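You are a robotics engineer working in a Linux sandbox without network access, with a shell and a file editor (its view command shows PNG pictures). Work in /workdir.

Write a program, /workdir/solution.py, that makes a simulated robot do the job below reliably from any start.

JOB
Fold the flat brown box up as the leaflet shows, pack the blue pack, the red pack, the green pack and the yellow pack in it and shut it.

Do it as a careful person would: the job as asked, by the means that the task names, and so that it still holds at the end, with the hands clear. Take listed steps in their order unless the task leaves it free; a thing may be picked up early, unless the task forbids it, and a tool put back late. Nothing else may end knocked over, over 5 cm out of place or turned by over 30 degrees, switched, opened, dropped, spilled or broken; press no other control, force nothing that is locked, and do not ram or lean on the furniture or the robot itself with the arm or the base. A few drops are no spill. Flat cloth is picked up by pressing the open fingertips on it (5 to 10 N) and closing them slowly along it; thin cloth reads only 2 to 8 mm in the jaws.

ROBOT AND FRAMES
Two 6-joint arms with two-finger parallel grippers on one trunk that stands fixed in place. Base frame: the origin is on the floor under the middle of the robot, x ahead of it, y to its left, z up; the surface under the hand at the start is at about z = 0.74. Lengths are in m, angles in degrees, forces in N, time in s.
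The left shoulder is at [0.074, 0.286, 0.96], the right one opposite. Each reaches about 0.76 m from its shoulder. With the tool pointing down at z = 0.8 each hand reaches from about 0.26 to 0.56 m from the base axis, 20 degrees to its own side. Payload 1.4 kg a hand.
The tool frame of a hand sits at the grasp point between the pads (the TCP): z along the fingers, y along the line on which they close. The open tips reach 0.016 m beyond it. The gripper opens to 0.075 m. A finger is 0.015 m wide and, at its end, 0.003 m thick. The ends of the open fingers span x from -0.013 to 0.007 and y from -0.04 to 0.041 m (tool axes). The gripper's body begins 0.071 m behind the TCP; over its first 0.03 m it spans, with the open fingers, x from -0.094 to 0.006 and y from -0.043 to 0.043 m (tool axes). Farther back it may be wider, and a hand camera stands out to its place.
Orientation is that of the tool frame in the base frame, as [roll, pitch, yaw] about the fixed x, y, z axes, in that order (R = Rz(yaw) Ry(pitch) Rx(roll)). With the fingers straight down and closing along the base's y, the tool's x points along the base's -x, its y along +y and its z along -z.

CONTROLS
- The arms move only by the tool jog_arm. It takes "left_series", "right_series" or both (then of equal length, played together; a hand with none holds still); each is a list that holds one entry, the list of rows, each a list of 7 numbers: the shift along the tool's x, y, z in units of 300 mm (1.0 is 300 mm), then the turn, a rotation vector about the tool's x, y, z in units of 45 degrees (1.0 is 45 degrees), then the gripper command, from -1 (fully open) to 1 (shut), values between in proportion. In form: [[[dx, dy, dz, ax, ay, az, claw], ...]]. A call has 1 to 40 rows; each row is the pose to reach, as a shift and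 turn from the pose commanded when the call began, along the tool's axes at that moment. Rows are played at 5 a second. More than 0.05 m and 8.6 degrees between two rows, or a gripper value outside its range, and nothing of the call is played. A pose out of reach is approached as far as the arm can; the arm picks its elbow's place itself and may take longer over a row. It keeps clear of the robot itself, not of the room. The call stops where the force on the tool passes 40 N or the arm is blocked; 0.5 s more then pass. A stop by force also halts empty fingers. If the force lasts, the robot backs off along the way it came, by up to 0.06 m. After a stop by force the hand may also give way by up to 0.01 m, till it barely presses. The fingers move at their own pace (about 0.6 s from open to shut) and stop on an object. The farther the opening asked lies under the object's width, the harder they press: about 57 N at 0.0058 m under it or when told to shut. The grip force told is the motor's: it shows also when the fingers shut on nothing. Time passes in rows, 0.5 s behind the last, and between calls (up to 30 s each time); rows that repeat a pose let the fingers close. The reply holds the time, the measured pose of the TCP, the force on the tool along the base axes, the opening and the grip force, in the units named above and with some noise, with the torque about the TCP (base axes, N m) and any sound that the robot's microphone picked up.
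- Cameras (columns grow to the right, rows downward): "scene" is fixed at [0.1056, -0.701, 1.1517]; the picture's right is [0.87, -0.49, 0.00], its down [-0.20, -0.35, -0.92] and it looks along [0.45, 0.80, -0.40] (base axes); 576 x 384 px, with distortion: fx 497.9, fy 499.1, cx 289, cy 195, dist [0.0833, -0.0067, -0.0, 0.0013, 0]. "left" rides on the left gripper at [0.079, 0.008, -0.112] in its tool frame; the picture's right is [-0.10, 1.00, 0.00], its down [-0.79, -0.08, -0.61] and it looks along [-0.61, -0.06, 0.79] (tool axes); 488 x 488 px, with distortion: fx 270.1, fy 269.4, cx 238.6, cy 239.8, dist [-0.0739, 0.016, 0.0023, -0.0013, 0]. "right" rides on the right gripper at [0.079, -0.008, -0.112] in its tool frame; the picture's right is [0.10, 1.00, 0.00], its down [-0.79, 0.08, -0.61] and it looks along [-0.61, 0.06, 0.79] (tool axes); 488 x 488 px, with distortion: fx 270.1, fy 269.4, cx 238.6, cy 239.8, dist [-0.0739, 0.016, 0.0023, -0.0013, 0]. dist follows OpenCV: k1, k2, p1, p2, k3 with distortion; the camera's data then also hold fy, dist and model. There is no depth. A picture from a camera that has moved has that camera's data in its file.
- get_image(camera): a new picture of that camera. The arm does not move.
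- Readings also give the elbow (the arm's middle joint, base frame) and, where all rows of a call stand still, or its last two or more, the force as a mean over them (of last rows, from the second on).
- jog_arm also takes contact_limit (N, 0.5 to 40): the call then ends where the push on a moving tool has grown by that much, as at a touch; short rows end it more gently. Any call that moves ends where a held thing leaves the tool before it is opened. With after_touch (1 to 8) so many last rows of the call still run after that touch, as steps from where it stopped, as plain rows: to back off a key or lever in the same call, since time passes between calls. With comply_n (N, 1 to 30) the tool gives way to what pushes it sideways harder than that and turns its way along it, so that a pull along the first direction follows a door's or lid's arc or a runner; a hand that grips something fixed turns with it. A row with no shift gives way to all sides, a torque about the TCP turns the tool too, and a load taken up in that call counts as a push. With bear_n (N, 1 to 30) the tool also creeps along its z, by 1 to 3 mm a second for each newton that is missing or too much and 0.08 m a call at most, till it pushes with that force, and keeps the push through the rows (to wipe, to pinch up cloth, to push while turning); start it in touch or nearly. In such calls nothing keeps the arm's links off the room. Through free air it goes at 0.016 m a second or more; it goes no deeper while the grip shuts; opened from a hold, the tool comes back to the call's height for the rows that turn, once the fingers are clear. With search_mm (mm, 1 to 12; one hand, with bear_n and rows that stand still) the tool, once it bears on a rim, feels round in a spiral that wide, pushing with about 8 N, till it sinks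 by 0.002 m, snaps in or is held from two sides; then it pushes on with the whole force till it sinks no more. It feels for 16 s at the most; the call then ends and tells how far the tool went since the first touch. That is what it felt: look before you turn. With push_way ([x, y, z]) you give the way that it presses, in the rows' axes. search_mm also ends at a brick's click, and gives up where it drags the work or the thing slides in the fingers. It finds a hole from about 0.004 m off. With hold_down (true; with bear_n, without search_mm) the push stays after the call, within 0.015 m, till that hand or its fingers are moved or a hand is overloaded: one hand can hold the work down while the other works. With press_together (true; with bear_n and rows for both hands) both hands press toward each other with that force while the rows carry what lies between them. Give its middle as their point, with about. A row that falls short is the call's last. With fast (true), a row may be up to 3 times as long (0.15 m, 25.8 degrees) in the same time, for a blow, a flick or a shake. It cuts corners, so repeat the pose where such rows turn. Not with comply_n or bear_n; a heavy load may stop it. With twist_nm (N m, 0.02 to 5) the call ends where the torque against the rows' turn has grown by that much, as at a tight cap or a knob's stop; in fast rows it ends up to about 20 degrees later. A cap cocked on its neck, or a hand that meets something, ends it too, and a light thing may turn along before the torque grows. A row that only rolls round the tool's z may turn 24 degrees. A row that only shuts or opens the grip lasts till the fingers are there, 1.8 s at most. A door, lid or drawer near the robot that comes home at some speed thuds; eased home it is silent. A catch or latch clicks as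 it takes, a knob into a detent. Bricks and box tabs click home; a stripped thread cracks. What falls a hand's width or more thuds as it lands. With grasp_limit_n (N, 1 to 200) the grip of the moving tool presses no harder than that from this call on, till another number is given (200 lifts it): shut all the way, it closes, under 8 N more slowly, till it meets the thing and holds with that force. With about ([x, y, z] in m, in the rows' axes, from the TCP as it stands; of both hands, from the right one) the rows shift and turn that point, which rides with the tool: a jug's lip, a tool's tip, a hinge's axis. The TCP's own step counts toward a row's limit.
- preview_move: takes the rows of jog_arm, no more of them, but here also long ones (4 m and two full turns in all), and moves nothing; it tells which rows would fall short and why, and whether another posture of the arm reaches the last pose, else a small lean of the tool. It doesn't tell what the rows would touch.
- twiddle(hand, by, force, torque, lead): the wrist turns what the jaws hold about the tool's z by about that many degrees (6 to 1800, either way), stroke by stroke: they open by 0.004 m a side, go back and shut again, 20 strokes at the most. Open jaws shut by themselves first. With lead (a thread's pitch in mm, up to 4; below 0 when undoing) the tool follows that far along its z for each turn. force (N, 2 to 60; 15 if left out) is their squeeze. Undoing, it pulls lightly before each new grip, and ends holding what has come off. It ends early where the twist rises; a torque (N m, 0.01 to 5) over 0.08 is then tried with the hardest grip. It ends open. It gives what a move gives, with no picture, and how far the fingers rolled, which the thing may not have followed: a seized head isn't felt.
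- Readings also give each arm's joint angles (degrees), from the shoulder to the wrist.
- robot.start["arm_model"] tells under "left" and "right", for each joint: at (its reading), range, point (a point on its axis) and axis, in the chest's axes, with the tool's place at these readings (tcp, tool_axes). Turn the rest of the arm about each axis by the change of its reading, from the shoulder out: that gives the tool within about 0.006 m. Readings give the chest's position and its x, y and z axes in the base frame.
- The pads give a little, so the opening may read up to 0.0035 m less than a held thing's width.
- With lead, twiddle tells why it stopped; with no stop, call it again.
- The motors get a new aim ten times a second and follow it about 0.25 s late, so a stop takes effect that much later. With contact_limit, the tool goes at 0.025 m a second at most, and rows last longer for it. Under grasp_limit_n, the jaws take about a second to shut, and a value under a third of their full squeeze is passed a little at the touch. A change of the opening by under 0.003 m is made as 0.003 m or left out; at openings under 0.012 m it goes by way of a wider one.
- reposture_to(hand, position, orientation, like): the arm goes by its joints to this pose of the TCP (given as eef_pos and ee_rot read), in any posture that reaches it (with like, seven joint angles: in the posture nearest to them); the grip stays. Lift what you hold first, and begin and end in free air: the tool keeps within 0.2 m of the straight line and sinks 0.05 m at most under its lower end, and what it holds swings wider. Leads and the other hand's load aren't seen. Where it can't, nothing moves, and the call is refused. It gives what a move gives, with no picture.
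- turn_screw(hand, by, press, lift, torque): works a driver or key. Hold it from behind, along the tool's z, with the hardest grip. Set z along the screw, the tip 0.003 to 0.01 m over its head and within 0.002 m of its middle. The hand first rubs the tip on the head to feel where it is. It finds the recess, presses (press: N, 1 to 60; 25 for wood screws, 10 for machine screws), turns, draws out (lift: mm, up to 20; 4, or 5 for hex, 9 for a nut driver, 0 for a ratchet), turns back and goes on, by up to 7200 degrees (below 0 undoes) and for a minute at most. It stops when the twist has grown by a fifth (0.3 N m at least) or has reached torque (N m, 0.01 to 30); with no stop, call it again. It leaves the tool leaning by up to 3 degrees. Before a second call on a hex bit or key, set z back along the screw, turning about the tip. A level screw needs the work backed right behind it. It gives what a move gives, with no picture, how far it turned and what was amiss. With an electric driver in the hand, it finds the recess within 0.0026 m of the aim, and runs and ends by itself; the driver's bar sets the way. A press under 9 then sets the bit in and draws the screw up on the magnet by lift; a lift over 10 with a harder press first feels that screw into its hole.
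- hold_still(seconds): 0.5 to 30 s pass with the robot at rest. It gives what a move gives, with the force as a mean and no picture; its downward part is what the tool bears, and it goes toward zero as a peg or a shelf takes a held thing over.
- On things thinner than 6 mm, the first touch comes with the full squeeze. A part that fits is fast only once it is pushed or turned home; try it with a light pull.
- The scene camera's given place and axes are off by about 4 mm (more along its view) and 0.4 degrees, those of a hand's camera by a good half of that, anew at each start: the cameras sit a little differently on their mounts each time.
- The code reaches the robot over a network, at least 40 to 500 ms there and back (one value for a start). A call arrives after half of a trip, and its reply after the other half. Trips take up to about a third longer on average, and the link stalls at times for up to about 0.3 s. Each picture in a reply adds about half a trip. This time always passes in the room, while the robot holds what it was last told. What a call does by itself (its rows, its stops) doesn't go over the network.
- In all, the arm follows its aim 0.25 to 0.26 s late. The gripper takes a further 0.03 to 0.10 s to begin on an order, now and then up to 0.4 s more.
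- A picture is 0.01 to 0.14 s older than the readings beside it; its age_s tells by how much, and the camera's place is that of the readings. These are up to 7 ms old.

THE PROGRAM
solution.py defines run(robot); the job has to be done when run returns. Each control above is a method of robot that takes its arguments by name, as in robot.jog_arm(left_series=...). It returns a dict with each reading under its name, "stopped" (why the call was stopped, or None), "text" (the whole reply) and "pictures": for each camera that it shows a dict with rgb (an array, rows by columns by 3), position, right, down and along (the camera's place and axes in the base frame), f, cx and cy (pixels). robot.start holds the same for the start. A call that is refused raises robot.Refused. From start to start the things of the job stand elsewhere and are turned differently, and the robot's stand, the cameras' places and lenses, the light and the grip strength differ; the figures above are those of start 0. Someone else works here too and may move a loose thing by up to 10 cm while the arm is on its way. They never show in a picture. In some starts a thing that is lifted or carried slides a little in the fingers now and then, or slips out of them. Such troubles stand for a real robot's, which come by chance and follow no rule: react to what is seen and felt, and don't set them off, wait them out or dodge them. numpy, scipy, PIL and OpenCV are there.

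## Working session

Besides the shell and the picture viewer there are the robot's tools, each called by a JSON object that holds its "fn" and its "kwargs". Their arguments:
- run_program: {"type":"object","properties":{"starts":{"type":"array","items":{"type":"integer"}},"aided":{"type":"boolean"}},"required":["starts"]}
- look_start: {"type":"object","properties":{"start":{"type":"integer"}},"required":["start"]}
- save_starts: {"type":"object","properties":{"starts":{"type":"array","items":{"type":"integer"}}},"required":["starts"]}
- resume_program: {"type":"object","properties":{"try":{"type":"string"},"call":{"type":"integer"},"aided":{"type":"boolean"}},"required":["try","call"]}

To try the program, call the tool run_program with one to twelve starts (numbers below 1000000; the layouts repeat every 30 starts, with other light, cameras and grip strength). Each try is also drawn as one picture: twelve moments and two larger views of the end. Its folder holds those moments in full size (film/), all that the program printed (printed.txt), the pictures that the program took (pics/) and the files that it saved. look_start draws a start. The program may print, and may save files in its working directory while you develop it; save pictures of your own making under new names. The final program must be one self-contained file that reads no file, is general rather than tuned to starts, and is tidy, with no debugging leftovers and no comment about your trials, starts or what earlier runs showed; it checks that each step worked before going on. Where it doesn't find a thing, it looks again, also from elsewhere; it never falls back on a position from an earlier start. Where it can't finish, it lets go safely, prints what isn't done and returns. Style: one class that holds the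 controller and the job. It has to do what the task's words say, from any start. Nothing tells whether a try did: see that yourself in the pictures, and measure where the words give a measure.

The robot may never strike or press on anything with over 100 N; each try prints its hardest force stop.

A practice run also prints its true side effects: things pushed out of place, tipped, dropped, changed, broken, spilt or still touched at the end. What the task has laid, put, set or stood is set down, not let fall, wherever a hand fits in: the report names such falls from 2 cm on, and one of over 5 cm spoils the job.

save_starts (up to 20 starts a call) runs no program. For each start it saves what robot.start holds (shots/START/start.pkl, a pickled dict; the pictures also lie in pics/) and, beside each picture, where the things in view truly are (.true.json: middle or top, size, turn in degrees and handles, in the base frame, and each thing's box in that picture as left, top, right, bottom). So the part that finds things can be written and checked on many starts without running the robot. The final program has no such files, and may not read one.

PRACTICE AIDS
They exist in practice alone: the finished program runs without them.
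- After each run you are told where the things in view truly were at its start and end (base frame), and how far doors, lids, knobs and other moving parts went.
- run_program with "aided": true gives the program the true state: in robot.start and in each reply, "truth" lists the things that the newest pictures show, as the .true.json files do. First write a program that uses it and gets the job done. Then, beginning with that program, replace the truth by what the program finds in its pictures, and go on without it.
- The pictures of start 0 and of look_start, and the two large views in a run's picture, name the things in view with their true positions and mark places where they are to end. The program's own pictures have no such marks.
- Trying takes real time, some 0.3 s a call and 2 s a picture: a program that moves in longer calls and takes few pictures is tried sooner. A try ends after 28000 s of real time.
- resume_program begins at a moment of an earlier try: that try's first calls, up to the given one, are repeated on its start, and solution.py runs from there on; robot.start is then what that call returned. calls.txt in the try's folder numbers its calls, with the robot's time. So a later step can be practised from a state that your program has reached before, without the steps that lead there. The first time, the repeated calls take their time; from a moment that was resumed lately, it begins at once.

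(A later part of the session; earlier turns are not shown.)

```bash
cd /workdir; sed -n 800,1130p dev/core.py
```

```text
        """Set the open hand down across a crease; gives the waypoints that end the way."""
        first = min(inside, .03)
        self.move(**{hand: [self.straddle(site, first, -3, lift=lift) for lift in (height, height - .005, .022)] + [
            self.straddle(site, inside, -3, lift=lift) for lift in (.014, .01)]}, step=.012)
        return [self.straddle(site, inside, -3, lift=lift) for lift in (.006, .004, .002, 0)] + [
            self.straddle(site, inside, -3, press=press, share=0)]

    def pinch(self, hand, name, furthest=180, squeeze=16, press=29, pull=3):
        """Press the fingers on a flap's edge and on the panel inside it, and tilt the edge up."""
        site, most = self.site(hand, name)
        inside = .068 - CREASES[name][1] * cos(self.fold(name))
        least = (inside + CARD) * sin(furthest) / sin(furthest - most)
        ways = self.land(hand, site, inside, .065, press)
        ways += [self.straddle(site, inside, -3, .066, 0, max(least, .043), press, .5)] * 4
        ways += [self.straddle(site, inside, tilt, .066 - tilt * .0003, 0, least, press, 1, min(pull, tilt / 2))
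                 for tilt in np.linspace(3, most, 7)]
        self.move(**{hand: ways}, hold=5, degrees=7, grasp_limit_n=squeeze)
        self.note(hand, 'top')
        ways = [self.straddle(site, inside, most, width, press=18)
                for width in np.linspace(self.opening(hand), WIDE, 5)[1:]]
        self.move(**{hand: ways + [self.straddle(site, inside, most / 2, press=10), self.straddle(site, inside, 5),
                                   self.straddle(site, inside, 0, lift=.06)]}, hold=1)

    def flatten(self, hand, name, press=27):
        """Fold a raised flap right over, so that it stays upright when let go."""
        site, _ = self.site(hand, name)
        length = CREASES[name][1]
        inside = min(.069 - length * cos(self.fold(name)), length + .008)
        last = inside - .026
        ways = self.land(hand, site, inside, .06, press)
        ways += [self.straddle(site, inside, 24, width, press=press, pull=3) for width in np.linspace(WIDE, last, 11)]
        self.move(**{hand: ways}, hold=2, grasp_limit_n=25)
        self.note(hand, 'closed')
        for tilt in (16, 8) if 'side' in name else (16, 8, 2):
            self.move(**{hand: self.straddle(site, inside, tilt, last, press=press, share=.3, pull=4)},
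                      hold=3)
            self.note(hand, 'flat')
        ways = [self.straddle(site, inside, 24, width, press=20) for width in (last, .035, .05, .065, WIDE)]
        self.move(**{hand: ways + [self.straddle(site, inside, 10, press=10), self.straddle(site, inside, 0),
                                   self.straddle(site, inside, 0, lift=.06)]}, hold=1)

    def crease(self, hand, name, goal, furthest=180):
        """Fold a flap, no further than furthest, till it stays up at the goal angle when let go."""
        self.swing(hand, *self.straddle(self.site(hand, name)[0], .024, 0, lift=.07)[:3])
        flattened = 0
        self.bent |= {name} | {flap for flap in FLAPS if PANELS[flap][0] == name}
        if name == 'inner wall':
            self.state[FOLD['wall top']] = np.radians(7)
        for _ in range(9):
            if furthest < 180:
                self.attempt(self.pinch, hand, name, furthest + 8 * flattened)
                flattened += self.fold(name) > goal * .6
            elif self.fold(name) < 48:
                self.attempt(self.pinch, hand, name)
            else:
                flattened += self.attempt(self.flatten, hand, name)
            self.survey(hand, [name])
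            self.note(hand, 'measured')
            if self.fold(name) > goal or flattened > 1:
                return
        raise Trouble('the %s does not stay up' % name)

    # ---------------------------------------------------------------- ears

    def sweep(self, hand, name, anchors, path, press=22):
        """Stand on the card with one fingertip and swing an ear round with the other."""
        end, outward = PANELS[name][1], PANELS[PANELS[name][0]][1]
        sense = -np.cross(outward, end)[2]

        def waypoint(point, lift=0., load=0.):
            span = self.at(*(outward * point[0] + end * point[1] + Z * 4.2)) - stand
            width, across = min(np.linalg.norm(span), WIDE), unit(unit(span) + Z * .055)
            axes = turn(across * sense, point[2]) @ tool_axes(np.cross(across, np.cross(across, Z)), across * sense)
            return (stand + across * width / 2 + Z * lift, axes, width,
                    np.r_[-load * Z, np.cross(-across * width / 2, -load * Z)])

        for anchor in anchors:
            stand = self.at(*(outward * anchor[0] + end * anchor[1] + Z * 4.2))
            if all(self.posture(hand, *waypoint(point)[:2], margin=.05) is not None for point in path):
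                break
        self.swing(hand, *waypoint(path[0], .065)[:3])
        self.move(**{hand: [waypoint(path[0], lift) for lift in (.06, .05, .04, .03, .02, .01)]})
        ways = [waypoint(path[0], lift) for lift in (.006, .003, 0)] + [waypoint(path[0], 0, press)]
        for a, b in zip(path, path[1:]):
            ways += [waypoint(point, 0, press) for point in np.linspace(a, b, 4)[1:]]
        self.move(**{hand: ways}, hold=10, grasp_limit_n=14)
        self.note(hand, 'swept')
        ways = [waypoint(point, 0, press) for point in path[:0:-1]]
        self.move(**{hand: ways + [waypoint(path[1]), waypoint(path[1], .06), (None, None, WIDE)]}, hold=2)

    def fold_ear(self, hand, name, goal=72):
        end, outward = PANELS[name][1], PANELS[PANELS[name][0]][1]
        for _ in range(6):
            if self.fold(name) < 32:
                self.square(hand, PANELS[name][0])
            anchors, path = SECOND_SWEEP if self.fold(name) > 32 else FIRST_SWEEP
            self.attempt(self.sweep, hand, name, anchors, path[int(self.fold(name) > 65):None if goal > 80 else 6])
            self.survey(hand, [name], outward * 70 + end * 65 + Z * 40, .21)
            self.note(hand, 'measured')
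            if self.fold(name) > goal:
                return
        raise Trouble('the %s does not stay folded in' % name)

    def square(self, hand, side, least=78):
        """Set a side upright again that leans out."""
        if self.fold(side) < least:
            self.attempt(self.slide, hand, side, np.zeros(3), 0)
            self.survey(hand, [side])
            self.note(hand, 'measured')

    # ---------------------------------------------------------------- moving the box on the table

    def stance(self, hand, places, along, across, leans=(0, 10, 20, 30)):
        """Tool axes near the wanted ones with which a hand reaches all the places."""
        away = unit((places[0] - self.arm[hand]['points'][0]) * [1, 1, 0])
        for lean in leans:
            for way in across:
                axes = tool_axes(turn(np.cross(away, Z), lean) @ along, way)
                if all(self.posture(hand, place, axes, margin=.1) is not None for place in places):
                    return axes
        raise Trouble('the %s hand does not reach %s' % (hand, places[0].round(3)))

    def slide(self, hand, side, shift, angle):
        """Take the box by a side and slide it over the table, turning it about its middle."""
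        centre, outward = self.at(0, 0), PANELS[side][1]
        spin = turn(Z, angle)
        for lean, flip in [(lean, flip) for lean in (0, 12, -12, 24, -24) for flip in (1, -1)]:
            grip = self.at(*(outward * 97.5 + Z * 20))
            axes = turn(self.way(X), lean) @ tool_axes(-Z, flip * self.way(X))
            end = centre + shift + spin @ (grip - centre)
            ways = [(grip + Z * .05, axes), (grip, axes), (end - Y * shift[1] / 2, spin @ axes), (end, spin @ axes)]
            if all(self.posture(hand, *way, margin=.15) is not None for way in ways):
                break
        self.swing(hand, *ways[0], .06)
        self.move(**{hand: ways[1]}, step=.012)
        self.move(**{hand: (None, None, 0)}, hold=7, grasp_limit_n=30)
        self.note(hand, 'gripped')
        self.move(**{hand: ways[2:]}, step=.015, degrees=4, hold=1)
        self.note(hand, 'slid')
        self.move(**{hand: [(None, None, .06), (None,), (end + Z * .07, None, WIDE)]})
        self.state[BOX] += shift[0], shift[1], np.radians(angle)

    def bring(self, y, slack=.02):
        """Slide the box square to the robot, to its place for the work that comes next.

        A long turn is made there, in strokes, and so that the lid passes on the robot's side.
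        """
        for _ in range(8):
            shift = np.array([self.station, y, TABLE]) - self.at(0, 0)
            angle = 90 - (np.degrees(self.state[BOX][2]) + 90) % 360
            if abs(shift[0]) < .014 and abs(shift[1]) < slack and abs(angle) < 5:
                return
            if abs(angle) > 60:
                angle = 0 if np.linalg.norm(shift) > .05 else np.sign(angle) * 60
            side = max(self.bent & set(SIDES), key=lambda side: self.way(PANELS[side][1]) @ [-1, .3, 0])
            self.attempt(self.slide, 'left', side, shift, angle)
            self.survey('left', [side])
            self.note('left', 'measured')
        raise Trouble('the box does not slide into place')

    # ---------------------------------------------------------------- the front wall

    def pin(self, hand, x, y, way, press, lean=40):
        """Hold the floor down with both fingertips, the hand leaning one way."""
        spot = self.at(x, y, 3) + Z * .004
        axes = self.stance(hand, [spot + Z * .07, spot], -cos(lean) * Z - sin(lean) * way, [np.cross(way, Z)])
        self.swing(hand, spot + Z * .08, axes, .03)
        self.move(**{hand: [(spot + Z * lift,) for lift in (.07, .012, .006, .002)]
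                     + [(spot, None, None, press * (.06 * X - Z))]}, step=.012, hold=1)
        self.note(hand, 'pinned')

    def roll(self, hand, place=-56):
        """Lift the front wall by its far end, curl that over the ears and squeeze the two walls together."""
        def waypoint(out, up, tilt, width, push=0., press=0., opening=None):
            outward = self.way(-Y)
            across = cos(tilt) * outward - sin(tilt) * Z
            axes = turn(across, np.interp(tilt, (10, 40), (35, 20))) @ tool_axes(
                -sin(tilt) * outward - cos(tilt) * Z, -across)
            force = -push * outward - press * Z
            return (self.at(place, -74 - out, up) + across * width / 2, axes, width if opening is None else opening,
                    np.r_[force, np.cross(-across * width / 2, force)])

        wall = self.fold('front wall')
        if wall < 25 or self.fold('inner wall') < 60:
            self.swing(hand, *waypoint(110, 70, 40, .003)[:3], hold=2)
            self.move(**{hand: [waypoint(110, 20, 40, .003), waypoint(108, 6, 40, .003)]}, step=.012)
            self.note(hand, 'down')
            self.move(**{hand: [waypoint(*way) for way in (
                (85, 7, 40, .003, 1, -1), (78, 15, 40, .003, 2, -2), (71, 29, 40, .003, 2.5, -2),
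                (61, 44, 38, .01, 2.5, -2), (46, 58, 34, .03, 2, -1), (27, 69, 30, .046, 2, 0), (6, 75, 28, .05, 2, 0),
                (-14, 75, 26, .05, 2, 2))]}, step=.006)
            curl = CURL
        else:
            self.swing(hand, *waypoint(-25, 112, 30, WIDE)[:3], hold=2)
            out = 51 * cos(wall) - 57
            self.move(**{hand: [waypoint(out, 107, 30, WIDE), waypoint(out, 38 * sin(wall) + 37, 30, WIDE),
                                waypoint(-53, 76, 30, WIDE, 2.5), waypoint(-63, 77, 30, WIDE, 4.5)]}, step=.008, hold=2)
            curl = (-33, 61, 30, .04, 2), *CURL[2:]
        self.note(hand, 'lifted')
        press = 6
        for way in curl:
            for tries in range(3):
                goal = waypoint(way[0] + 2 * tries, *way[1:], press)
                self.move(**{hand: goal}, step=.006, degrees=3, hold=2, grasp_limit_n=40)
                self.note(hand, 'roll %.0f' % press)
                high = (self.pose(hand)[0] - goal[0])[2]
                press = np.clip(press + 300 * high, 3, 15)
                if high < .005:
                    break
            if high > .012:
                raise Trouble('the inner wall is stuck on the ears')
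        self.move(**{hand: waypoint(-7, 19, 0, .009, 0, 5, 0)}, hold=7)
        self.note(hand, 'squeezed')
        self.mark('squeezed')

    def assume(self, **folds):
        for name, degrees in folds.items():
            self.state[FOLD[name.replace('_', ' ')]] = np.radians(degrees)

    def press_home(self):
        """While the right hand squeezes the two walls, press on their top and ease the squeeze, till the tabs click."""
        self.assume(front_wall=90, wall_top=57, inner_wall=122, left_side=88, right_side=88,
                    left_front_ear=90, right_front_ear=90)
        self.move(right=(None, None, 0, -12 * Z))
        for lean, x in product((6, 14, 0, 22), (60, 45, 75, 30)):
            axes = turn(self.way(X), -lean) @ turn(Z, -20) @ tool_axes(-Z, self.way(X))
            if self.allowed('left', self.at(x, -76, 51), axes, -30 * Z):
                break
        self.note('left', 'chosen %s %s' % (lean, x))
        self.move(left=[(self.at(72, 50, 110),), (self.at(x, -66, 100), axes, .018)], hold=2)
        self.measure([self.view('left')])
        self.note('left', 'measured')
        for y in (-72.5, -76, -69):
            spot = self.at(x, y, 51)
            self.move(left=[(spot + Z * .012,), (spot,), (spot, None, None, 24 * (.06 * X - Z))], step=.005, hold=4)
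            self.note('left', 'press')
            self.move(right=(None, None, 0, -14 * Z), hold=15, grasp_limit_n=7)
            self.note('right', 'eased')
            if self.clicks:
                return
            self.move(right=(None, None, 0, -12 * Z), hold=5, grasp_limit_n=40)
            self.move(left=[(spot, None, None, np.zeros(3)), (spot + Z * .012,)], step=.005)

    def lock_front(self):
        """Roll the front wall over the ears and press its tabs home."""
        for _ in range(4):
            for side in SIDES:
                self.square('left', side, 81)
            for ear in FRONT_EARS:
                if self.fold(ear) < 68 and self.fold('front wall') < 25:
                    self.fold_ear('left', ear)
            if self.fold('front wall') + self.fold('inner wall') < 12:
                self.crease('left', 'inner wall', 12, 65)
            self.bring(.19, .012)
            self.park('left')
            self.calibrate('right')
            self.park('right')
            self.mark('before roll')
            self.clicks = 0
            try:
                self.pin('left', -52, 10, self.way(Y), 22)
                self.roll('right')
                self.withdraw('left')
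                self.press_home()
            except Trouble as trouble:
                self.note(trouble, 'trouble')
            self.stand_back()
            self.bent |= {'front wall'}
            if self.clicks:
                self.assume(wall_top=90, inner_wall=90)
                self.survey('left', ['front wall'], (0, 30))
            else:
                self.assume(wall_top=22, inner_wall=70)
                self.survey('left', ['front wall', 'inner wall'], (0, 30))
            self.note('left', 'measured')
            if self.fold('front wall') > 80:
                self.assume(front_wall=90, wall_top=90, inner_wall=90, left_side=89, right_side=89,
                            left_front_ear=90, right_front_ear=90)
                self.bent -= {'front wall', 'wall top', 'inner wall', *FRONT_EARS}
                return
        raise Trouble('the front wall does not lock')

    # ---------------------------------------------------------------- the back wall and the lid

    def on_lid(self, wall, lid, x, out, depth):
        """A point out along the lid and depth inside it (mm), with the lid's length and inward ways."""
        along = cos(wall + lid) * self.way(Y) + sin(wall + lid) * Z
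        inward = np.cross(self.way(X), along)
        hinge = self.at(x, 74 + 45 * cos(wall), 1.5 + 45 * sin(wall))
        return hinge + (along * out + inward * depth) / 1000, along, inward

    def lift_back(self, hand):
        """Take the lid by a wing close to its crease and swing the back wall upright with it."""
        def waypoint(wall, push=0., opening=None, lift=0):
            point, _, inward = self.on_lid(wall, 0, 86, 48, 15 + lift)
            return point, turn(self.way(X), np.interp(wall, (0, 55, 92), (-10, 0, 35))) @ tool_axes(
                -Z, self.way(X)), opening, push * inward

        self.swing(hand, *waypoint(0, 0, .05, 60)[:3])
        self.move(**{hand: waypoint(0)}, step=.012)
        self.move(**{hand: (None, None, 0)}, hold=9, grasp_limit_n=10)
        self.move(**{hand: [waypoint(wall, 3.5) for wall in (*range(10, 90, 10), 92)]}, step=.008, hold=15)
        self.note(hand, 'upright')
        self.move(**{hand: [waypoint(80, 2), waypoint(65, 1), waypoint(52), (None, None, .04)]}, step=.01, hold=3)
        self.move(**{hand: (self.pose(hand)[0] + Z * .11,)})

    def raise_back(self):
        """Crease the back wall, so that it stays half up with the lid."""
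        for _ in range(3):
            for ear in BACK_EARS:
                if self.fold(ear) < 83:
                    self.fold_ear('left', ear, 83)
            self.bring(.19, .012)
            self.mark('before lift')
            self.bent |= {'back wall'}
            try:
                self.swing('left', self.at(86, 167, 130), tool_axes(-Z, X))
                self.pin('right', -30, 10, self.way(-Y), 18, 42)
                self.lift_back('left')
                self.move(right=[(None, None, None, np.zeros(3)), (self.at(-30, -30, 70),), (self.at(-30, -80, 110),)])
            except Trouble as trouble:
                self.note(trouble, 'trouble')
                self.stand_back()
            self.park('right')
            self.assume(back_wall=41)
            self.survey('left', ['back wall'], (0, 30))
            self.note('left', 'measured')
            if self.fold('back wall') > 30:
                return
        raise Trouble('the back wall does not stay up')
```

```bash
cd /workdir; sed -n 1130,1440p dev/core.py; cat dev/devkit.py; cat mk o s
```

```text
    def facing(self, hand, lean):
        """Tool axes for a hand that leans away from the front wall and closes across it."""
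        return self.stance(hand, [self.at(0, -56, 57)], sin(lean) * self.way(Y) - cos(lean) * Z,
                           (self.way(Y), self.way(-Y)))

    def brace(self, hand):
        """Set one fingertip on the front wall and the other against it, so that the box stays put."""
        self.swing(hand, self.at(0, -95, 100), self.facing(hand, 42), .007)
        self.move(**{hand: [(self.at(0, -82, 75),), (self.at(0, -80, 53),), (self.at(0, -72, 49),),
                            (self.at(0, -72, 47), None, None, -14 * Z)]}, step=.008, hold=2, grasp_limit_n=40)

    def close_lid(self):
        """Push the lid over from behind with one hand while the other steers its flap inside."""
        def push(wall, lid, tilt, force=0., drag=0., out=65, off=0):
            point, along, inward = self.on_lid(wall, lid, 0, out, -3 - off)
            across = cos(tilt) * self.way(Y) - sin(tilt) * Z
            axes = turn(across, -.4 * tilt) @ tool_axes(np.cross(across, self.way(X)), across)
            return point, axes, .003, force * inward + drag * along

        def tuck(y, z, force=0.):
            return self.at(0, y, z), self.facing('right', 25), .003, force * (self.way(Y) + .6 * Z)

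        wall, lid = self.fold('back wall'), self.fold('lid')
        self.brace('right')
        self.note('right', 'braced')
        self.swing('left', *push(wall, lid, 35, out=185, off=25)[:3])
        self.move(left=[push(wall, lid, 45, out=150, off=20), push(wall, lid, 45, out=90, off=12)])
        self.move(left=[push(max(wall, 55), lid, 45, 1, out=72), push(max(wall, 75), lid + 3, 38, 2)]
                  + [push(90, angle, 22, 3, 1) for angle in np.linspace(lid + 10, max(lid + 10, 66), 4)], step=.008, hold=1)
        self.note('left', 'over')
        self.move(right=[(self.at(0, -76, 51), None, None, np.zeros(3)), (self.at(0, -108, 55),), tuck(-110, 68)], step=.01)
        self.note('right', 'before')
        self.move(left=[push(90, 66, 22, 3, 0), push(90, 68, 22, 7, 3)], right=[tuck(-76, 68), tuck(-57, 62, 5)], step=.005, hold=1)
        self.note('right', 'folded')
        self.move(left=push(90, 82, 22, 21, 3), right=tuck(-57, 54, 6), step=.003, hold=3)
        self.note('right', 'entered')
        self.move(left=[push(90, 82, 22, 12, 2), push(90, 84, 22, 9, 1), push(90, 91, 22, 11)],
                  right=[tuck(-59, 55, 3), tuck(-72, 72), tuck(-110, 110)], step=.006, hold=3)
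        self.note('left', 'pressed')
        self.move(left=[push(90, 90, 22), push(90, 90, 22, off=80)], step=.01)

    # ---------------------------------------------------------------- the packs

    def sight(self, view, name, tolerance=1.):
        """Fit a pack's shape to its colour in a picture. Tells whether it was seen."""
        def misses(guess, size):
            corners = CORNERS * size @ rotation(Z * guess[2]).T + [*guess[:2], TABLE]
            miss = (project(view, eye, corners) @ around).max(0) - extent
            return np.where(miss > 0, np.log1p(np.abs(miss)), miss)

        (length, width, height), (low, high), (rim, core), _ = PACKS[name]
        eye, around = self.eye(view), np.array([cos(np.arange(0, 360, 10)), sin(np.arange(0, 360, 10))])
        hue = cv2.cvtColor(view['colour'], cv2.COLOR_RGB2HSV)[..., 0]
        vivid = np.ptp(view['colour'], axis=2) / (view['colour'].max(2) + 25)
        fits = []
        for least in (rim, (rim + core) / 2):
            mask = ((hue - low) % 360 < high - low) & (vivid > least)
            count, parts = cv2.connectedComponents(cv2.dilate(mask.astype('u1'), np.ones((5, 5), 'u1')))
            for part in np.flatnonzero(np.bincount(parts[mask & (vivid > core)], minlength=count) > 5):
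                pixels = np.argwhere(mask & (parts == part))[:, ::-1]
                ray = eye[1] @ np.r_[(pixels.mean(0) - [view['cx'], view['cy']]) / view['f'], 1]
                spot = eye[0] + ray * (TABLE + height / 2 - eye[0][2]) / min(ray[2], -.01)
                if not (.2 < spot[0] < .85 and -.5 < spot[1] < .55):
                    continue
                extent, scale = (pixels @ around).max(0), np.sqrt(1 + np.ptp(pixels, axis=0).max() / 60)
                for (size, handicap), yaw in product((((length, width, height), 0), ((length, height, width), .25),
                                                      ((width, height, length), .3)), (0, 1, 2)):
                    fit = least_squares(misses, np.r_[spot[:2], yaw], args=(size,), x_scale=(.01, .01, .3), max_nfev=12)
                    fits.append((np.sqrt(np.mean(fit.fun ** 2)) / scale + handicap, fit.x, size))
        miss, (x, y, yaw), size = min(fits, key=lambda fit: fit[0], default=(9, (0, 0, 0), None))
        self.note(miss, 'miss')
        if miss < tolerance:
            self.packs[name] = np.array([x, y, TABLE]), rotation(Z * yaw), np.array(size)
        return miss < tolerance

    def crowding(self, name, points):
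        """How near points come to the box and to the other packs that are as tall as they are low."""
        things = [pack for other, pack in self.packs.items() if other != name]
        things.append((self.at(0, 0), self.frames()['floor'][0], np.array([.2, .155, .05])))
        gap = .03
        for centre, spin, size in things:
            local = (points - centre) @ spin
            beyond = np.linalg.norm(np.maximum(np.abs(local[:, :2]) - size[:2] / 2, 0), axis=1)
            gap = min(gap, beyond[local[:, 2] < size[2] + .006].min(initial=1))
        return 1 - gap / .03

    def grasps(self, hand, name, square):
        """Ways to take a pack from the table, the better ones first: fingertip place, axes and width.

        Unless the grasp has to be square to the pack, the hand may take it askew or by one end.
        """
        centre, spin, size = self.packs[name]
        options = []
        for quarter, skew, lean, shift in product(range(4), (0,) if square else (0, 20, -20, 40, -40),
                                                  (0, 10, -10) if square else (0, 12, -12, 24, -24, 35, 45, 53),
                                                  (0,) if square or size[0] < .06 else (0, .033, -.033)):
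            across = turn(Z, 90 * quarter + skew) @ spin[:, 1]
            width = size[1 - quarter % 2] / cos(skew) + .01 * abs(sin(skew))
            axes = turn(across, -lean) @ tool_axes(-Z, across)
            tip = centre + spin[:, 0] * shift + axes[:, 2] * [.008, .008, 0] + Z * (.003 + .006 * abs(sin(lean)))
            if width < .05:
                cost = abs(lean) / 30 + (skew / 25) ** 2 + abs(shift) * 30 + width * 60
                options.append((cost + 4 * self.crowding(name, tip + hand_shape(width + .024) @ axes.T) ** 2, tip, axes, width))
        for _, tip, axes, width in sorted(options, key=lambda option: option[0]):
            if self.reaches(hand, tip, axes):
                yield tip, axes, width

    def reaches(self, hand, tip, axes):
        """Whether a hand can come down to a pose from above, clear of the trunk."""
        return (tip - .1 * axes[:, 2])[0] > .22 and all(
            self.posture(hand, tip + Z * lift, axes, margin=.08) is not None for lift in (0, .07))

    def route(self, hand, name, aside=False):
        """How a hand can carry a pack: the left into the box, the right to where the left reaches it, or aside.

        Gives the poses along the way, the width that is gripped and the pack's new pose; or None.
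        """
        centre, spin, size = self.packs[name]
        for tip, axes, width in self.grasps(hand, name, hand == 'left'):
            if hand == 'left':
                across = self.way(Y)
                goals = [(self.at(*PACKS[name][3], 3),
                          np.degrees(np.arctan2(np.cross(axes[:, 1], across)[2], axes[:, 1] @ across)))]
            else:
                places = (product((0, .07, .14), (-.18, -.26, -.34)) if aside
                          else [(-.01, .02), (.03, .02), (-.04, .02), (0, -.02), (-.04, -.02), (-.04, -.06)])
                goals = [(np.array([self.station + x, y, TABLE]), angle)
                         for x, y in places for angle in range(-180, 181, 30)]
            costs = []
            for place, angle in goals:
                swivel = turn(Z, angle)
                shape = np.r_[tip - centre + hand_shape(width + .024) @ axes.T, PACK_RIM * (size + [.03, .05, 0]) @ spin.T]
                away = unit((place - self.arm[hand]['points'][0]) * [1, 1, 0])
                costs.append(4 * self.crowding(name, place + shape @ swivel.T) + away @ swivel @ axes[:, 0] / 2
                             + abs(angle) / 200 - place[1] * 5 + abs(place[0] - self.station) * 3)
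            for place, angle in [goals[i] for i in np.argsort(costs)[:60]]:
                ways = [(centre + (place - centre) * part + turn(Z, angle * part) @ (tip - centre),
                         turn(Z, angle * part) @ axes) for part in np.linspace(0, 1, 7)]
                if all(self.reaches(hand, *way) for way in ways[:0:-1]):
                    return ways, width, (place, turn(Z, angle) @ spin, size)
        return None

    def make_room(self, hand):
        other = HANDS[hand == 'left']
        if abs(self.pose(other)[0][1]) < .33:
            self.park(other)

    def find_pack(self, name):
        """Look for a pack where it last was, then all over the table."""
        spots = [self.packs.pop(name)[0][:2]] if name in self.packs else []
        for x, y in spots + [(.45, -.17), self.at(0, 0)[:2], (.62, -.12), (.45, 0), (.35, -.3), (.6, -.33), (.34, -.08)]:
            hand = 'left' if y > .05 else 'right'
            self.make_room(hand)
            view = self.look(hand, np.array([x, y, TABLE]), .3)
            for other in PACKS:
                if other not in self.stowed:
                    self.sight(view, other, 1. if other == name else .7)
            if name in self.packs:
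                return
        if not self.sight(self.view('scene'), name):
            raise Trouble('the %s pack is not to be seen' % name)

    def carry(self, hand, name, aside=False):
        """Take a pack, carry it low and set it down."""
        self.make_room(hand)
        if hand == 'left':
            self.survey(hand, spot=(0, 30))
        for _ in range(3):
            ways, width, goal = self.route(hand, name, aside) or give_up('the %s pack is out of reach' % name)
            tip, axes = self.pose(hand)
            if np.linalg.norm(ways[0][0] + Z * .07 - tip) < .03 and np.linalg.norm(ways[0][1] - axes) < .5:
                break
            self.swing(hand, ways[0][0] + Z * .075, ways[0][1], WIDE, hold=2)
            if not self.sight(self.view(hand), name):
                raise Trouble('the %s pack is not where it was' % name)
            self.note(name, 'pack')
        (tip, axes), lift = ways[0], Z * (.06 if hand == 'left' else .042)
        self.move(**{hand: [(tip + Z * .055, axes, width + .024), (tip + Z * .012,), (tip + Z * .004,), (tip,)]},
                  step=.012, hold=1, grasp_limit_n=12)
        self.note(hand, 'down')
        self.move(**{hand: (None, None, 0)}, hold=8)
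        self.note(hand, 'gripped')
        if self.opening(hand) < .012:
            raise Trouble('the %s pack was missed' % name)
        end = ways[-1][0] - Z * .001
        self.move(**{hand: [(tip + lift,)] + [(place + lift, tool) for place, tool in ways[1:]] + [(None,)]},
                  step=.025, degrees=8, carrying=True)
        self.note(hand, 'carried')
        self.packs[name] = goal
        self.move(**{hand: [(end + Z * .012,), (end + Z * .004,), (end,)]}, step=.012, hold=1, carrying=True)
        self.note(hand, 'set')
        loose = self.opening(hand) + .012
        self.move(**{hand: [(None, None, loose), (None,), (None,), (end + Z * .085,), (None, None, WIDE)]}, hold=3)
        if not self.sight(self.view(hand), name):
            raise Trouble('the %s pack is not where it was put' % name)
        self.note(name, 'pack')

    def clear_table(self):
        """Move packs aside that lie where the front wall is to be rolled."""
        for name in PACKS:
            for _ in range(3):
                if name not in self.packs:
                    self.find_pack(name)
                centre, spin, size = self.packs[name]
                rim = centre + PACK_RIM * size @ spin.T
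                if not np.any((np.abs(rim[:, 0] - self.station) < .14) & (rim[:, 1] > -.085)):
                    break
                if not self.attempt(self.carry, 'right', name, True):
                    self.find_pack(name)
        self.park('right')

    def lies_inside(self, name, slack):
        """Whether a pack lies clear of the box's walls, and within slack of its own place."""
        centre, spin, size = self.packs[name]
        floor, origin = self.frames()['floor']
        corners = (centre + CORNERS * size @ spin.T - origin) @ floor
        return (np.all(np.abs(corners[:, :2] - [0, .004]) < [.088, .064])
                and np.linalg.norm(centre - self.at(*PACKS[name][3])) + .04 * abs(spin[:, 0] @ floor[:, 1]) * (size[0] > .06) < slack)

    def stow(self, name):
        """Put a pack in the box."""
        sure = name in self.packs
        for tries in range(9):
            if not sure:
                self.find_pack(name)
            if self.lies_inside(name, .018 if tries < 5 else 1):
                self.stowed.add(name)
                return
            sure = self.attempt(self.carry, 'left' if self.route('left', name) else 'right', name)
        raise Trouble('the %s pack is not in the box' % name)

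    def shut(self):
        """Close the lid till it stays down by itself."""
        self.survey('left', spot=(0, 30))
        self.bent |= {'lid'}
        for _ in range(4):
            self.bring(.19, .015)
            self.mark('before close')
            try:
                self.close_lid()
            except Trouble as trouble:
                self.note(trouble, 'trouble')
            for hand in HANDS:
                self.move(**{hand: (self.pose(hand)[0] + Z * .05, None, None, np.zeros(3))})
            self.park('right')
            self.call('hold_still', seconds=3)
            views = [self.look('left', self.at(0, 20, 30), .3), self.view('scene')]
            self.find_lid(views)
            self.note('left', 'measured')
            if self.fold('back wall') + self.fold('lid') > 173:
                return
        raise Trouble('the lid does not stay shut')

    def find_lid(self, views):
        """Measure the back wall and the lid, whose angles depend on each other."""
        trials = []
        for wall, lid in product(range(40, 91, 10), range(0, 91, 10)):
            self.assume(back_wall=wall, lid=lid)
            trials.append((sum(self.overlap(view, self.state) for view in views), wall, lid))
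        _, wall, lid = max(trials)
        self.assume(back_wall=wall, lid=lid)
        if not self.measure(views, ['lid']):
            self.survey('left', ['back wall', 'lid'], (0, 30))

    # ---------------------------------------------------------------- the job

    def find_box(self):
        views = [self.view(camera, picture) for camera, picture in self.robot.start['pictures'].items()]
        self.state[BOX] = .47, .12, 0
        self.search(views, .25, range(0, 360, 4))
        self.park('left')
        self.calibrate('right')
        self.park('right')
        self.calibrate('left')
        self.station = min(self.state[BOX][0], .43)

    def fold_sides(self):
        near, far = sorted(SIDES, key=lambda side: self.way(PANELS[side][1])[0])
        self.crease('left', near, 74)
        self.bring(.3)
        self.calibrate('left')
        self.crease('left', far, 74)

    def fold_ears(self):
        for ear in BACK_EARS + FRONT_EARS:
            self.bring(.3)
            self.fold_ear('left', ear, 83 if ear in BACK_EARS else 72)

    def fold_lid_flaps(self):
        for wing in WINGS:
            self.crease('left', wing, 88)
        self.crease('left', 'lid flap', 60, 130)

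    def work(self):
        steps = [('find the box', self.find_box), ('fold the sides up', self.fold_sides),
                 ('fold the ears in', self.fold_ears), ('clear the table', self.clear_table),
                 ('lock the front wall', self.lock_front), ('fold the wings and the flap', self.fold_lid_flaps),
                 ('raise the back wall', self.raise_back),
                 *[('pack the %s pack' % name, partial(self.stow, name)) for name in PACKS], ('shut the lid', self.shut)]
        for i, (words, step) in enumerate(steps):
            if self.skip(words): continue
            try:
                step()
                self.mark('DONE ' + words)
            except Trouble as trouble:
                print('Stopped, as %s. Not done: %s.' % (trouble, ', '.join(words for words, _ in steps[i:])))
                break
        self.stand_back()
import sys,pickle,os,time,glob,json,copy
from core import *
np.set_printoptions(precision=4,suppress=True,linewidth=200)
def deg(a): return np.degrees(a).round(1)
def mm(a): return (np.asarray(a)*1e3).round(1)
def short(k): return ''.join(w[0] for w in k.split()).upper() if k!='lid' else 'LID'
class Dev(BoxPacker):
    n=0; truth={}; keep=True; spy=True; shares=None
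    def call(self,control,**a):
        r=super().call(control,**a)
        if control!='preview_move': self.n+=1
        if r.get('truth'): self.truth={**self.truth,**{t['name'].replace('flat brown box ',''):dict(t,n=self.n) for t in r['truth']}}
        if control not in('get_image','preview_move'):
            extra=[l for l in r['text'].split('\n') if not l.startswith(('t:','left_','right_','chest','left joints allow','right joints allow','stops so far'))]
            if extra or r['stopped']: print('  call',self.n,r['stopped'],extra)
        return r
    begin=None; until=None
    def skip(self,words):
        if self.begin and self.begin not in words: return True
        self.begin=None
        if self.until and self.until in words: self.begin='never'; return True
        print('=====',words); return False
    def view(self,camera,picture=None):
        v=super().view(camera,picture)
        if self.keep: pickle.dump(dict(view={k:x for k,x in v.items() if k not in('card','dark','greyness','colour','bright')},state=self.state,doubt=self.doubt,truth=self.truth,n=self.n),open('view_%03d_%s.pkl'%(self.n,camera),'wb'))
        return v
    def mark(self,tag='',quiet=False):
        d={k:v for k,v in self.__dict__.items() if k!='robot'}; d['reading']={k:v for k,v in self.reading.items() if k not in('pictures','truth')}
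        pickle.dump(d,open('mark_%03d.pkl'%self.n,'wb'))
        if not quiet: print('MARK',self.n,tag,'t',self.reading['t'])
    @classmethod
    def resume(cls,robot,run,n):
        s=cls.__new__(cls); s.__dict__.update(pickle.load(open(glob.glob('/workdir/runs/%s*/mark_%03d.pkl'%(run,n))[0],'rb'))); s.robot=robot; s.__dict__.setdefault('bent',set()); s.__dict__.setdefault('adrift',set()); s.__dict__.setdefault('packs',{}); s.__dict__.setdefault('clicks',0); s.__dict__.setdefault('stowed',set()); return s
    def angles(self,*cams):
        n=self.n
        for c in cams: self.call('get_image',camera=c)
        T={k:t for k,t in self.truth.items() if t['n']>n or not cams}; b=T.get('flat brown box')
        print('   ',self.n,'true',b and '%.3f %.3f %.0f %s'%(*b['centre'][:2],b['yaw'],b['tilt'] or ''),' '.join('%s %.0f'%(short(k),t['now']) for k,t in T.items() if 'now' in t and abs(t['now'])>4))
    def take_truth(self,pose=True):
        b=self.truth['flat brown box']
        if pose: self.state[BOX]=b['centre'][0],b['centre'][1],np.radians(b['yaw'])
        for k in FLAPS:
            if k in self.truth: self.state[FOLD[k]]=np.radians(self.truth[k]['now'])
    def est(self): print('    est',self.shares,self.state[BOX][:2].round(3),round((deg(self.state[BOX][2])+180)%360-180),' '.join('%s %.0f'%(short(k),self.fold(k)) for k in FLAPS if abs(self.fold(k))>4))
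    def local(self,p): R,t=self.frames()['floor']; return mm((p-t)@R)
    def show(self,h,tag=''):
        p,R=self.pose(h); c,C=self.pose(h,self.joints[h])
        print(tag,self.n,h[0],'tip',self.local(p),'err',mm((p-c)@self.frames()['floor'][0]),'rot',deg(rotation_vector(R@C.T)),'F',self.force(h).round(),'w',mm(self.opening(h)),'N',self.reading[h+'_finger_force'])
    def note(self,h,tag):
        if tag=='miss': self.miss=round(h,2); return
        if tag=='pack':
            c,R,size=self.packs[h]; t=self.truth.get(h+' pack'); print('   ',self.n,h,'miss',self.miss,c[:2],round(np.degrees(np.arctan2(R[1,0],R[0,0]))%180),size[2],t and ('true',t['centre'],t['yaw']%180,t['tilt'],'err',mm(c[:2]-t['centre'][:2]))); return
        if tag=='shares': self.shares=np.round(h,2); return
        if tag=='trouble': print('  TROUBLE',self.n,h); return
        if tag=='measured': self.angles(); self.est(); self.mark(quiet=True); return
        self.show(h,tag)
        if self.spy and (self.spy is True or re.search(self.spy,tag)): self.angles(h)
    def _site(self,h,name):
        r=super().site(h,name); self.last_site=(self.local(r[0][0]),r[0][2:],r[1]); return r
    def draw(self,v,name=None):
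        im=cv2.resize(v['rgb'][...,::-1],None,fx=2,fy=2,interpolation=cv2.INTER_CUBIC)
        px=self.edges(v,self.eye(v),self.state)[0]
        for p in px: cv2.circle(im,tuple(np.round((p*2+.5)*4).astype(int).tolist()),4,(0,0,255),-1,cv2.LINE_AA,2)
        if name: cv2.imwrite(name,im)
        return im
def offline(s,cls=Dev):
    from tr import start
    class R: Refused=KeyError
    r=R(); r.start=start(s%30); b=cls(r); b.keep=False; return b
def out(): sys.stdout=open('out.txt','w',buffering=1)

def load_view(b,path):
    d=pickle.load(open(path,'rb')); v=d['view']; keep=b.keep; b.keep=False
    w=BoxPacker.view(b,'scene',v); w.update(v); b.keep=keep
    return w,d
def sheet(ims,cols=2,name='/workdir/v/a.png',scale=1):
    ims=[cv2.resize(i,None,fx=scale,fy=scale,interpolation=cv2.INTER_AREA) for i in ims]
    h=max(i.shape[0] for i in ims); w=max(i.shape[1] for i in ims)
    M=np.zeros((h*((len(ims)+cols-1)//cols),w*min(cols,len(ims)),3),'u1')
    for k,i in enumerate(ims): M[k//cols*h:k//cols*h+i.shape[0],k%cols*w:k%cols*w+i.shape[1]]=i
    cv2.imwrite(name,M)
#!/bin/bash
# mk RUN N begin until spy : write a dev solution.py
cat > /workdir/solution.py <<EOT
import sys; sys.path.insert(0,'/workdir/dev')
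from devkit import *
def run(robot):
    out(); b=Dev.resume(robot,'$1',$2) if '$1' else Dev(robot)
    b.spy='$5'; b.begin='$3' or None; b.until='$4' or None
    $6
    b.work(); b.angles('left','scene')
EOT
#!/bin/bash
# o [NNN] [width] [drop regex]
for d in /workdir/runs/${1:-$(ls /workdir/runs | tail -1 | cut -c1-3)}*; do echo "#### $d"; sed -e "s/, 'stops so far[^']*'//;s/'stops so far[^']*'//" -e 's/  */ /g' -e 's/\[ /[/g' -e 's/ (the readings are from after the stop)//;s/; the commanded pose is now the measured one//' $d/out.txt | grep -vE "^ call [0-9]+ None \[\]$" | grep -vE "${3:-^NOTHING}" | cut -c1-${2:-200}; tail -3 $d/printed.txt | cut -c1-200; done
#!/bin/bash
# short summary of the last N runs
cd /workdir; for d in $(ls -d runs/${1:-$(ls runs | tail -1 | cut -c1-3)}*); do echo "## $d"; grep -E "${2:-DONE|TROUBLE|Stopped|call }" $d/out.txt | grep -vE "^ +call [0-9]+ None \['stops so far[^,]*(,[^']*)?'\]$" | sed -e "s/'stops so far[^']*'//" -e 's/  */ /g' | cut -c1-${3:-150} | head -${4:-60}; tail -4 $d/printed.txt | cut -c1-200; done
```

```bash
cd /workdir; cat solution.py; ./o 074 220; ./o 073 220 | tail -40
```

```text
import sys; sys.path.insert(0,'/workdir/dev')
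from devkit import *
def run(robot):
    out(); b=Dev.resume(robot,'073_start22',252); b.spy=True
    b.move(right=(None, None, 0, -8 * Z))
    x=55; axes = turn(b.way(X), -8) @ turn(Z, -20) @ tool_axes(-Z, b.way(X))
    b.move(left=[(b.at(x, -66, 100), axes, .018)], hold=2)
    b.measure([b.view('left')]); b.note('left','measured')
    spot = b.at(x, -73, 51)
    b.move(left=[(spot + Z * .012,), (spot,), (spot, None, None, 16 * (.06 * X - Z))], step=.005, hold=2); b.note('left','press')
    for i in range(3):
        b.move(right=(None, None, 0, -(12+i) * Z), hold=6, grasp_limit_n=7); b.show('right','eased')
    if b.reading['right_finger_force']>15:
        b.move(right=(None, None, .011, -14 * Z), hold=6, grasp_limit_n=7); b.show('right','opened')
        b.move(right=(None, None, 0, -14 * Z), hold=10, grasp_limit_n=7); b.show('right','eased')
    for f in (16,19,22,25,28,31,34):
        if b.clicks: break
        b.move(left=(spot, None, None, f * (.06 * X - Z)),hold=6); b.note('left','press %d'%f); b.show('right')
    b.mark('pressed');b.stand_back(); b.angles('left','scene'); b.mark()
#### /workdir/runs/074_start22
 255 true 0.431 0.178 1 1 LBE 89 IW 120 LS 88 WT 59 LFE 90 FW 91 RFE 90 RS 88 RBE 87
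 est [0.93] [0.436 0.181] 2 FW 90 WT 57 IW 179 LS 85 LFE 90 LBE 84 RS 92 RFE 90 RBE 84
press 256 l tip [51.8 -72.2 49.2] err [-3.2 0.8 -1.8] rot [0.1 0.5 -0.2] F [-2. 0. 18.] w 17.1 N 0.0
 257 true 0.430 0.178 1 2 LBE 89 IW 120 LS 88 WT 59 LFE 90 FW 91 RFE 90 RS 88 RBE 87
eased 258 r tip [-68.6 -67.3 18.2] err [-4.2 -3.2 -4.4] rot [-0.8 0.9 0.6] F [2. 3. 11.] w 8.4 N 37.9
eased 259 r tip [-69.4 -67.5 17.9] err [-5. -3.4 -4.7] rot [-0.8 1. 0.8] F [1. 2. 12.] w 8.4 N 37.3
eased 260 r tip [-69.9 -67.5 17.6] err [-5.5 -3.4 -5. ] rot [-0.8 1. 0.8] F [1. 2. 13.] w 8.4 N 37.4
opened 261 r tip [-78.1 -72.9 4.7] err [-13.7 -8.8 -17.9] rot [-1.6 3.4 1.1] F [3. 3. 8.] w 11.5 N 1.6
eased 262 r tip [-78.4 -73.1 4.5] err [-14. -8.9 -18.1] rot [-1.6 3.5 1.3] F [3. 3. 9.] w 9.5 N 7.7
press 16 263 l tip [50.9 -72.7 48. ] err [-4.1 0.3 -3. ] rot [0. 0.7 -0.3] F [-1. 0. 19.] w 17.1 N 0.2
 264 true 0.427 0.174 3 LBE 89 IW 106 LS 88 WT 74 LFE 90 FW 90 RFE 90 RS 88 RBE 87
 264 r tip [-78.5 -73.2 4.5] err [-14. -9.1 -18.1] rot [-1.7 3.6 1.2] F [3. 2. 9.] w 9.5 N 8.3
press 19 265 l tip [50.6 -72.7 47.6] err [-4.4 0.3 -3.4] rot [0. 0.8 -0.3] F [-1. 0. 21.] w 17.1 N 0.2
 266 true 0.427 0.174 3 LBE 89 IW 106 LS 88 WT 75 LFE 90 FW 90 RFE 90 RS 88 RBE 87
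 266 r tip [-78.7 -73.3 4.4] err [-14.2 -9.2 -18.2] rot [-1.7 3.6 1.2] F [2. 3. 8.] w 9.5 N 8.8
press 22 267 l tip [50. -72.7 46.6] err [-5. 0.3 -4.4] rot [0.1 0.9 -0.3] F [-1. 1. 24.] w 17.1 N 0.0
 268 true 0.427 0.174 3 LBE 89 IW 104 LS 88 WT 76 LFE 90 FW 90 RFE 90 RS 89 RBE 87
 268 r tip [-78.7 -73.4 4.3] err [-14.3 -9.3 -18.3] rot [-1.7 3.7 1.2] F [3. 2. 8.] w 9.5 N 8.4
 call 269 None ['heard: click, click']
press 25 269 l tip [48.7 -70.9 44.8] err [-6.3 2.1 -6.2] rot [0.2 1.3 -0.2] F [-1. 1. 27.] w 17.1 N 0.1
 270 true 0.427 0.173 3 LBE 89 IW 100 LS 89 WT 80 LFE 90 FW 90 RFE 90 RS 89 RBE 87
 270 r tip [-79. -73.4 3.9] err [-14.5 -9.3 -18.7] rot [-1.6 3.8 1.3] F [3. 3. 8.] w 9.5 N 8.8
MARK 270 pressed t 581.5
 276 true 0.421 0.173 1 LBE 89 LS 88 WT 79 LFE 90 RBE 87
MARK 276 t 597.1
#### /workdir/runs/073_start22
 est [0.16] [0.434 0.195] 0 WT 7 IW 24 LS 84 LFE 76 LBE 84 RS 83 RFE 78 RBE 84
loose 246 r tip [-61.1 -60.2 6.7] err [0. 0. 0.] rot [0. 0. 0.] F [-0. 3. 1.] w 19.9 N 1.1
 247 true 0.431 0.179 0 LBE 89 IW 116 LS 88 WT 49 LFE 90 FW 90 RFE 90 RS 88 RBE 87
up 248 r tip [-60. -60.5 23.2] err [-4. 6.5 -3.8] rot [1.1 0.6 0.5] F [1. 3. -3.] w 19.9 N 1.7
 249 true 0.431 0.179 0 LBE 89 IW 114 LS 88 WT 45 LFE 90 FW 89 RFE 90 RS 88 RBE 87
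squeezed 250 r tip [-60.8 -64.7 22.6] err [0. 0. 0.] rot [0. 0. 0.] F [1. 4. -0.] w 8.8 N 36.8
 251 true 0.431 0.179 0 LBE 89 IW 122 LS 88 WT 56 LFE 90 FW 91 RFE 90 RS 88 RBE 87
MARK 252 ready t 553.0
0 0 [0, 0, 0, 0, 0]
0 6 [0, 0, 0, 1, 0]
0 14 [1, 1, 1, 0, 0]
12 0 [0, 1, 1, 1, 1]
12 6 [1, 1, 1, 1, 1]
12 14 [1, 1, 1, 1, 1]
0 60
 256 true 0.430 0.178 1 2 LBE 89 IW 120 LS 88 WT 59 LFE 90 FW 91 RFE 90 RS 88 RBE 87
 est [0.87] [0.435 0.18 ] 2 FW 90 WT 57 IW 179 LS 84 LFE 90 LBE 84 RS 90 RFE 89 RBE 84
press 257 l tip [58. -72.7 48.8] err [-2. 0.3 -2.2] rot [-0.1 0.4 -0.5] F [-1. -1. 18.] w 17.1 N 0.4
 258 true 0.430 0.178 1 2 LBE 89 IW 120 LS 88 WT 59 LFE 90 FW 91 RFE 90 RS 88 RBE 87
eased 259 r tip [-68.2 -67.2 17.5] err [-5.5 -0.7 -4.6] rot [-0.1 1.1 0.4] F [1. 2. 12.] w 8.4 N 37.0
 260 true 0.430 0.178 1 2 LBE 89 IW 120 LS 88 WT 59 LFE 90 FW 91 RFE 90 RS 88 RBE 87
press 20 261 l tip [57.8 -72.9 48. ] err [-2.2 0.1 -3. ] rot [-0.2 0.4 -0.5] F [-2. -1. 22.] w 17.1 N 0.9
 262 true 0.430 0.177 2 2 LBE 89 IW 120 LS 88 WT 60 LFE 90 FW 91 RFE 90 RS 88 RBE 87
 262 r tip [-68.1 -67.3 17.5] err [-5.4 -0.8 -4.6] rot [-0.1 1.1 0.4] F [1. 2. 11.] w 8.4 N 37.2
press 24 263 l tip [57.5 -73.1 47.6] err [-2.5 -0.1 -3.4] rot [-0.1 0.5 -0.5] F [-3. -0. 27.] w 17.1 N 0.6
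 264 true 0.430 0.177 2 2 LBE 89 IW 120 LS 88 WT 60 LFE 90 FW 91 RFE 90 RS 88 RBE 87
 264 r tip [-68.1 -67.4 17.4] err [-5.4 -0.9 -4.7] rot [-0.1 1.1 0.4] F [2. 2. 11.] w 8.4 N 36.8
press 28 265 l tip [54. -71.1 41.3] err [-6. 1.9 -9.7] rot [0.3 1.4 -0.5] F [-2. -1. 29.] w 17.1 N 0.9
 266 true 0.430 0.177 2 2 LBE 89 IW 119 LS 88 WT 60 LFE 90 FW 90 RFE 90 RS 88 RBE 87
 266 r tip [-68.1 -67.5 17.4] err [-5.4 -1. -4.7] rot [-0.1 1.1 0.5] F [2. 2. 11.] w 8.4 N 37.3
press 31 267 l tip [53.7 -71.3 40.9] err [-6.3 1.7 -10.1] rot [0.3 1.3 -0.5] F [-1. -1. 32.] w 17.1 N 0.2
 268 true 0.430 0.177 2 2 LBE 89 IW 119 LS 88 WT 60 LFE 90 FW 90 RFE 90 RS 88 RBE 87
 268 r tip [-68.1 -67.6 17.3] err [-5.4 -1.1 -4.8] rot [-0.2 1.1 0.4] F [2. 2. 11.] w 8.4 N 37.9
press 34 269 l tip [53.8 -71.3 40.4] err [-6.2 1.6 -10.6] rot [0.3 1.4 -0.5] F [-3. -1. 34.] w 17.1 N 0.6
 270 true 0.430 0.177 2 1 LBE 89 IW 119 LS 88 WT 60 LFE 90 FW 90 RFE 90 RS 88 RBE 87
 270 r tip [-68.1 -67.7 17.3] err [-5.3 -1.2 -4.8] rot [-0.2 1.1 0.4] F [2. 2. 11.] w 8.4 N 37.5
 call 273 stopped in row 2 (right hand): the force on the tool passed its limit at 40 N ['stopped in row 2 (right hand): the force on the tool passed its limit at 40 N (the readings are from after the stop); the commande
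 277 true 0.416 0.155 2 LBE 88 LS 84 LFE 83 RS 82 RBE 86
MARK 277 t 597.9
```

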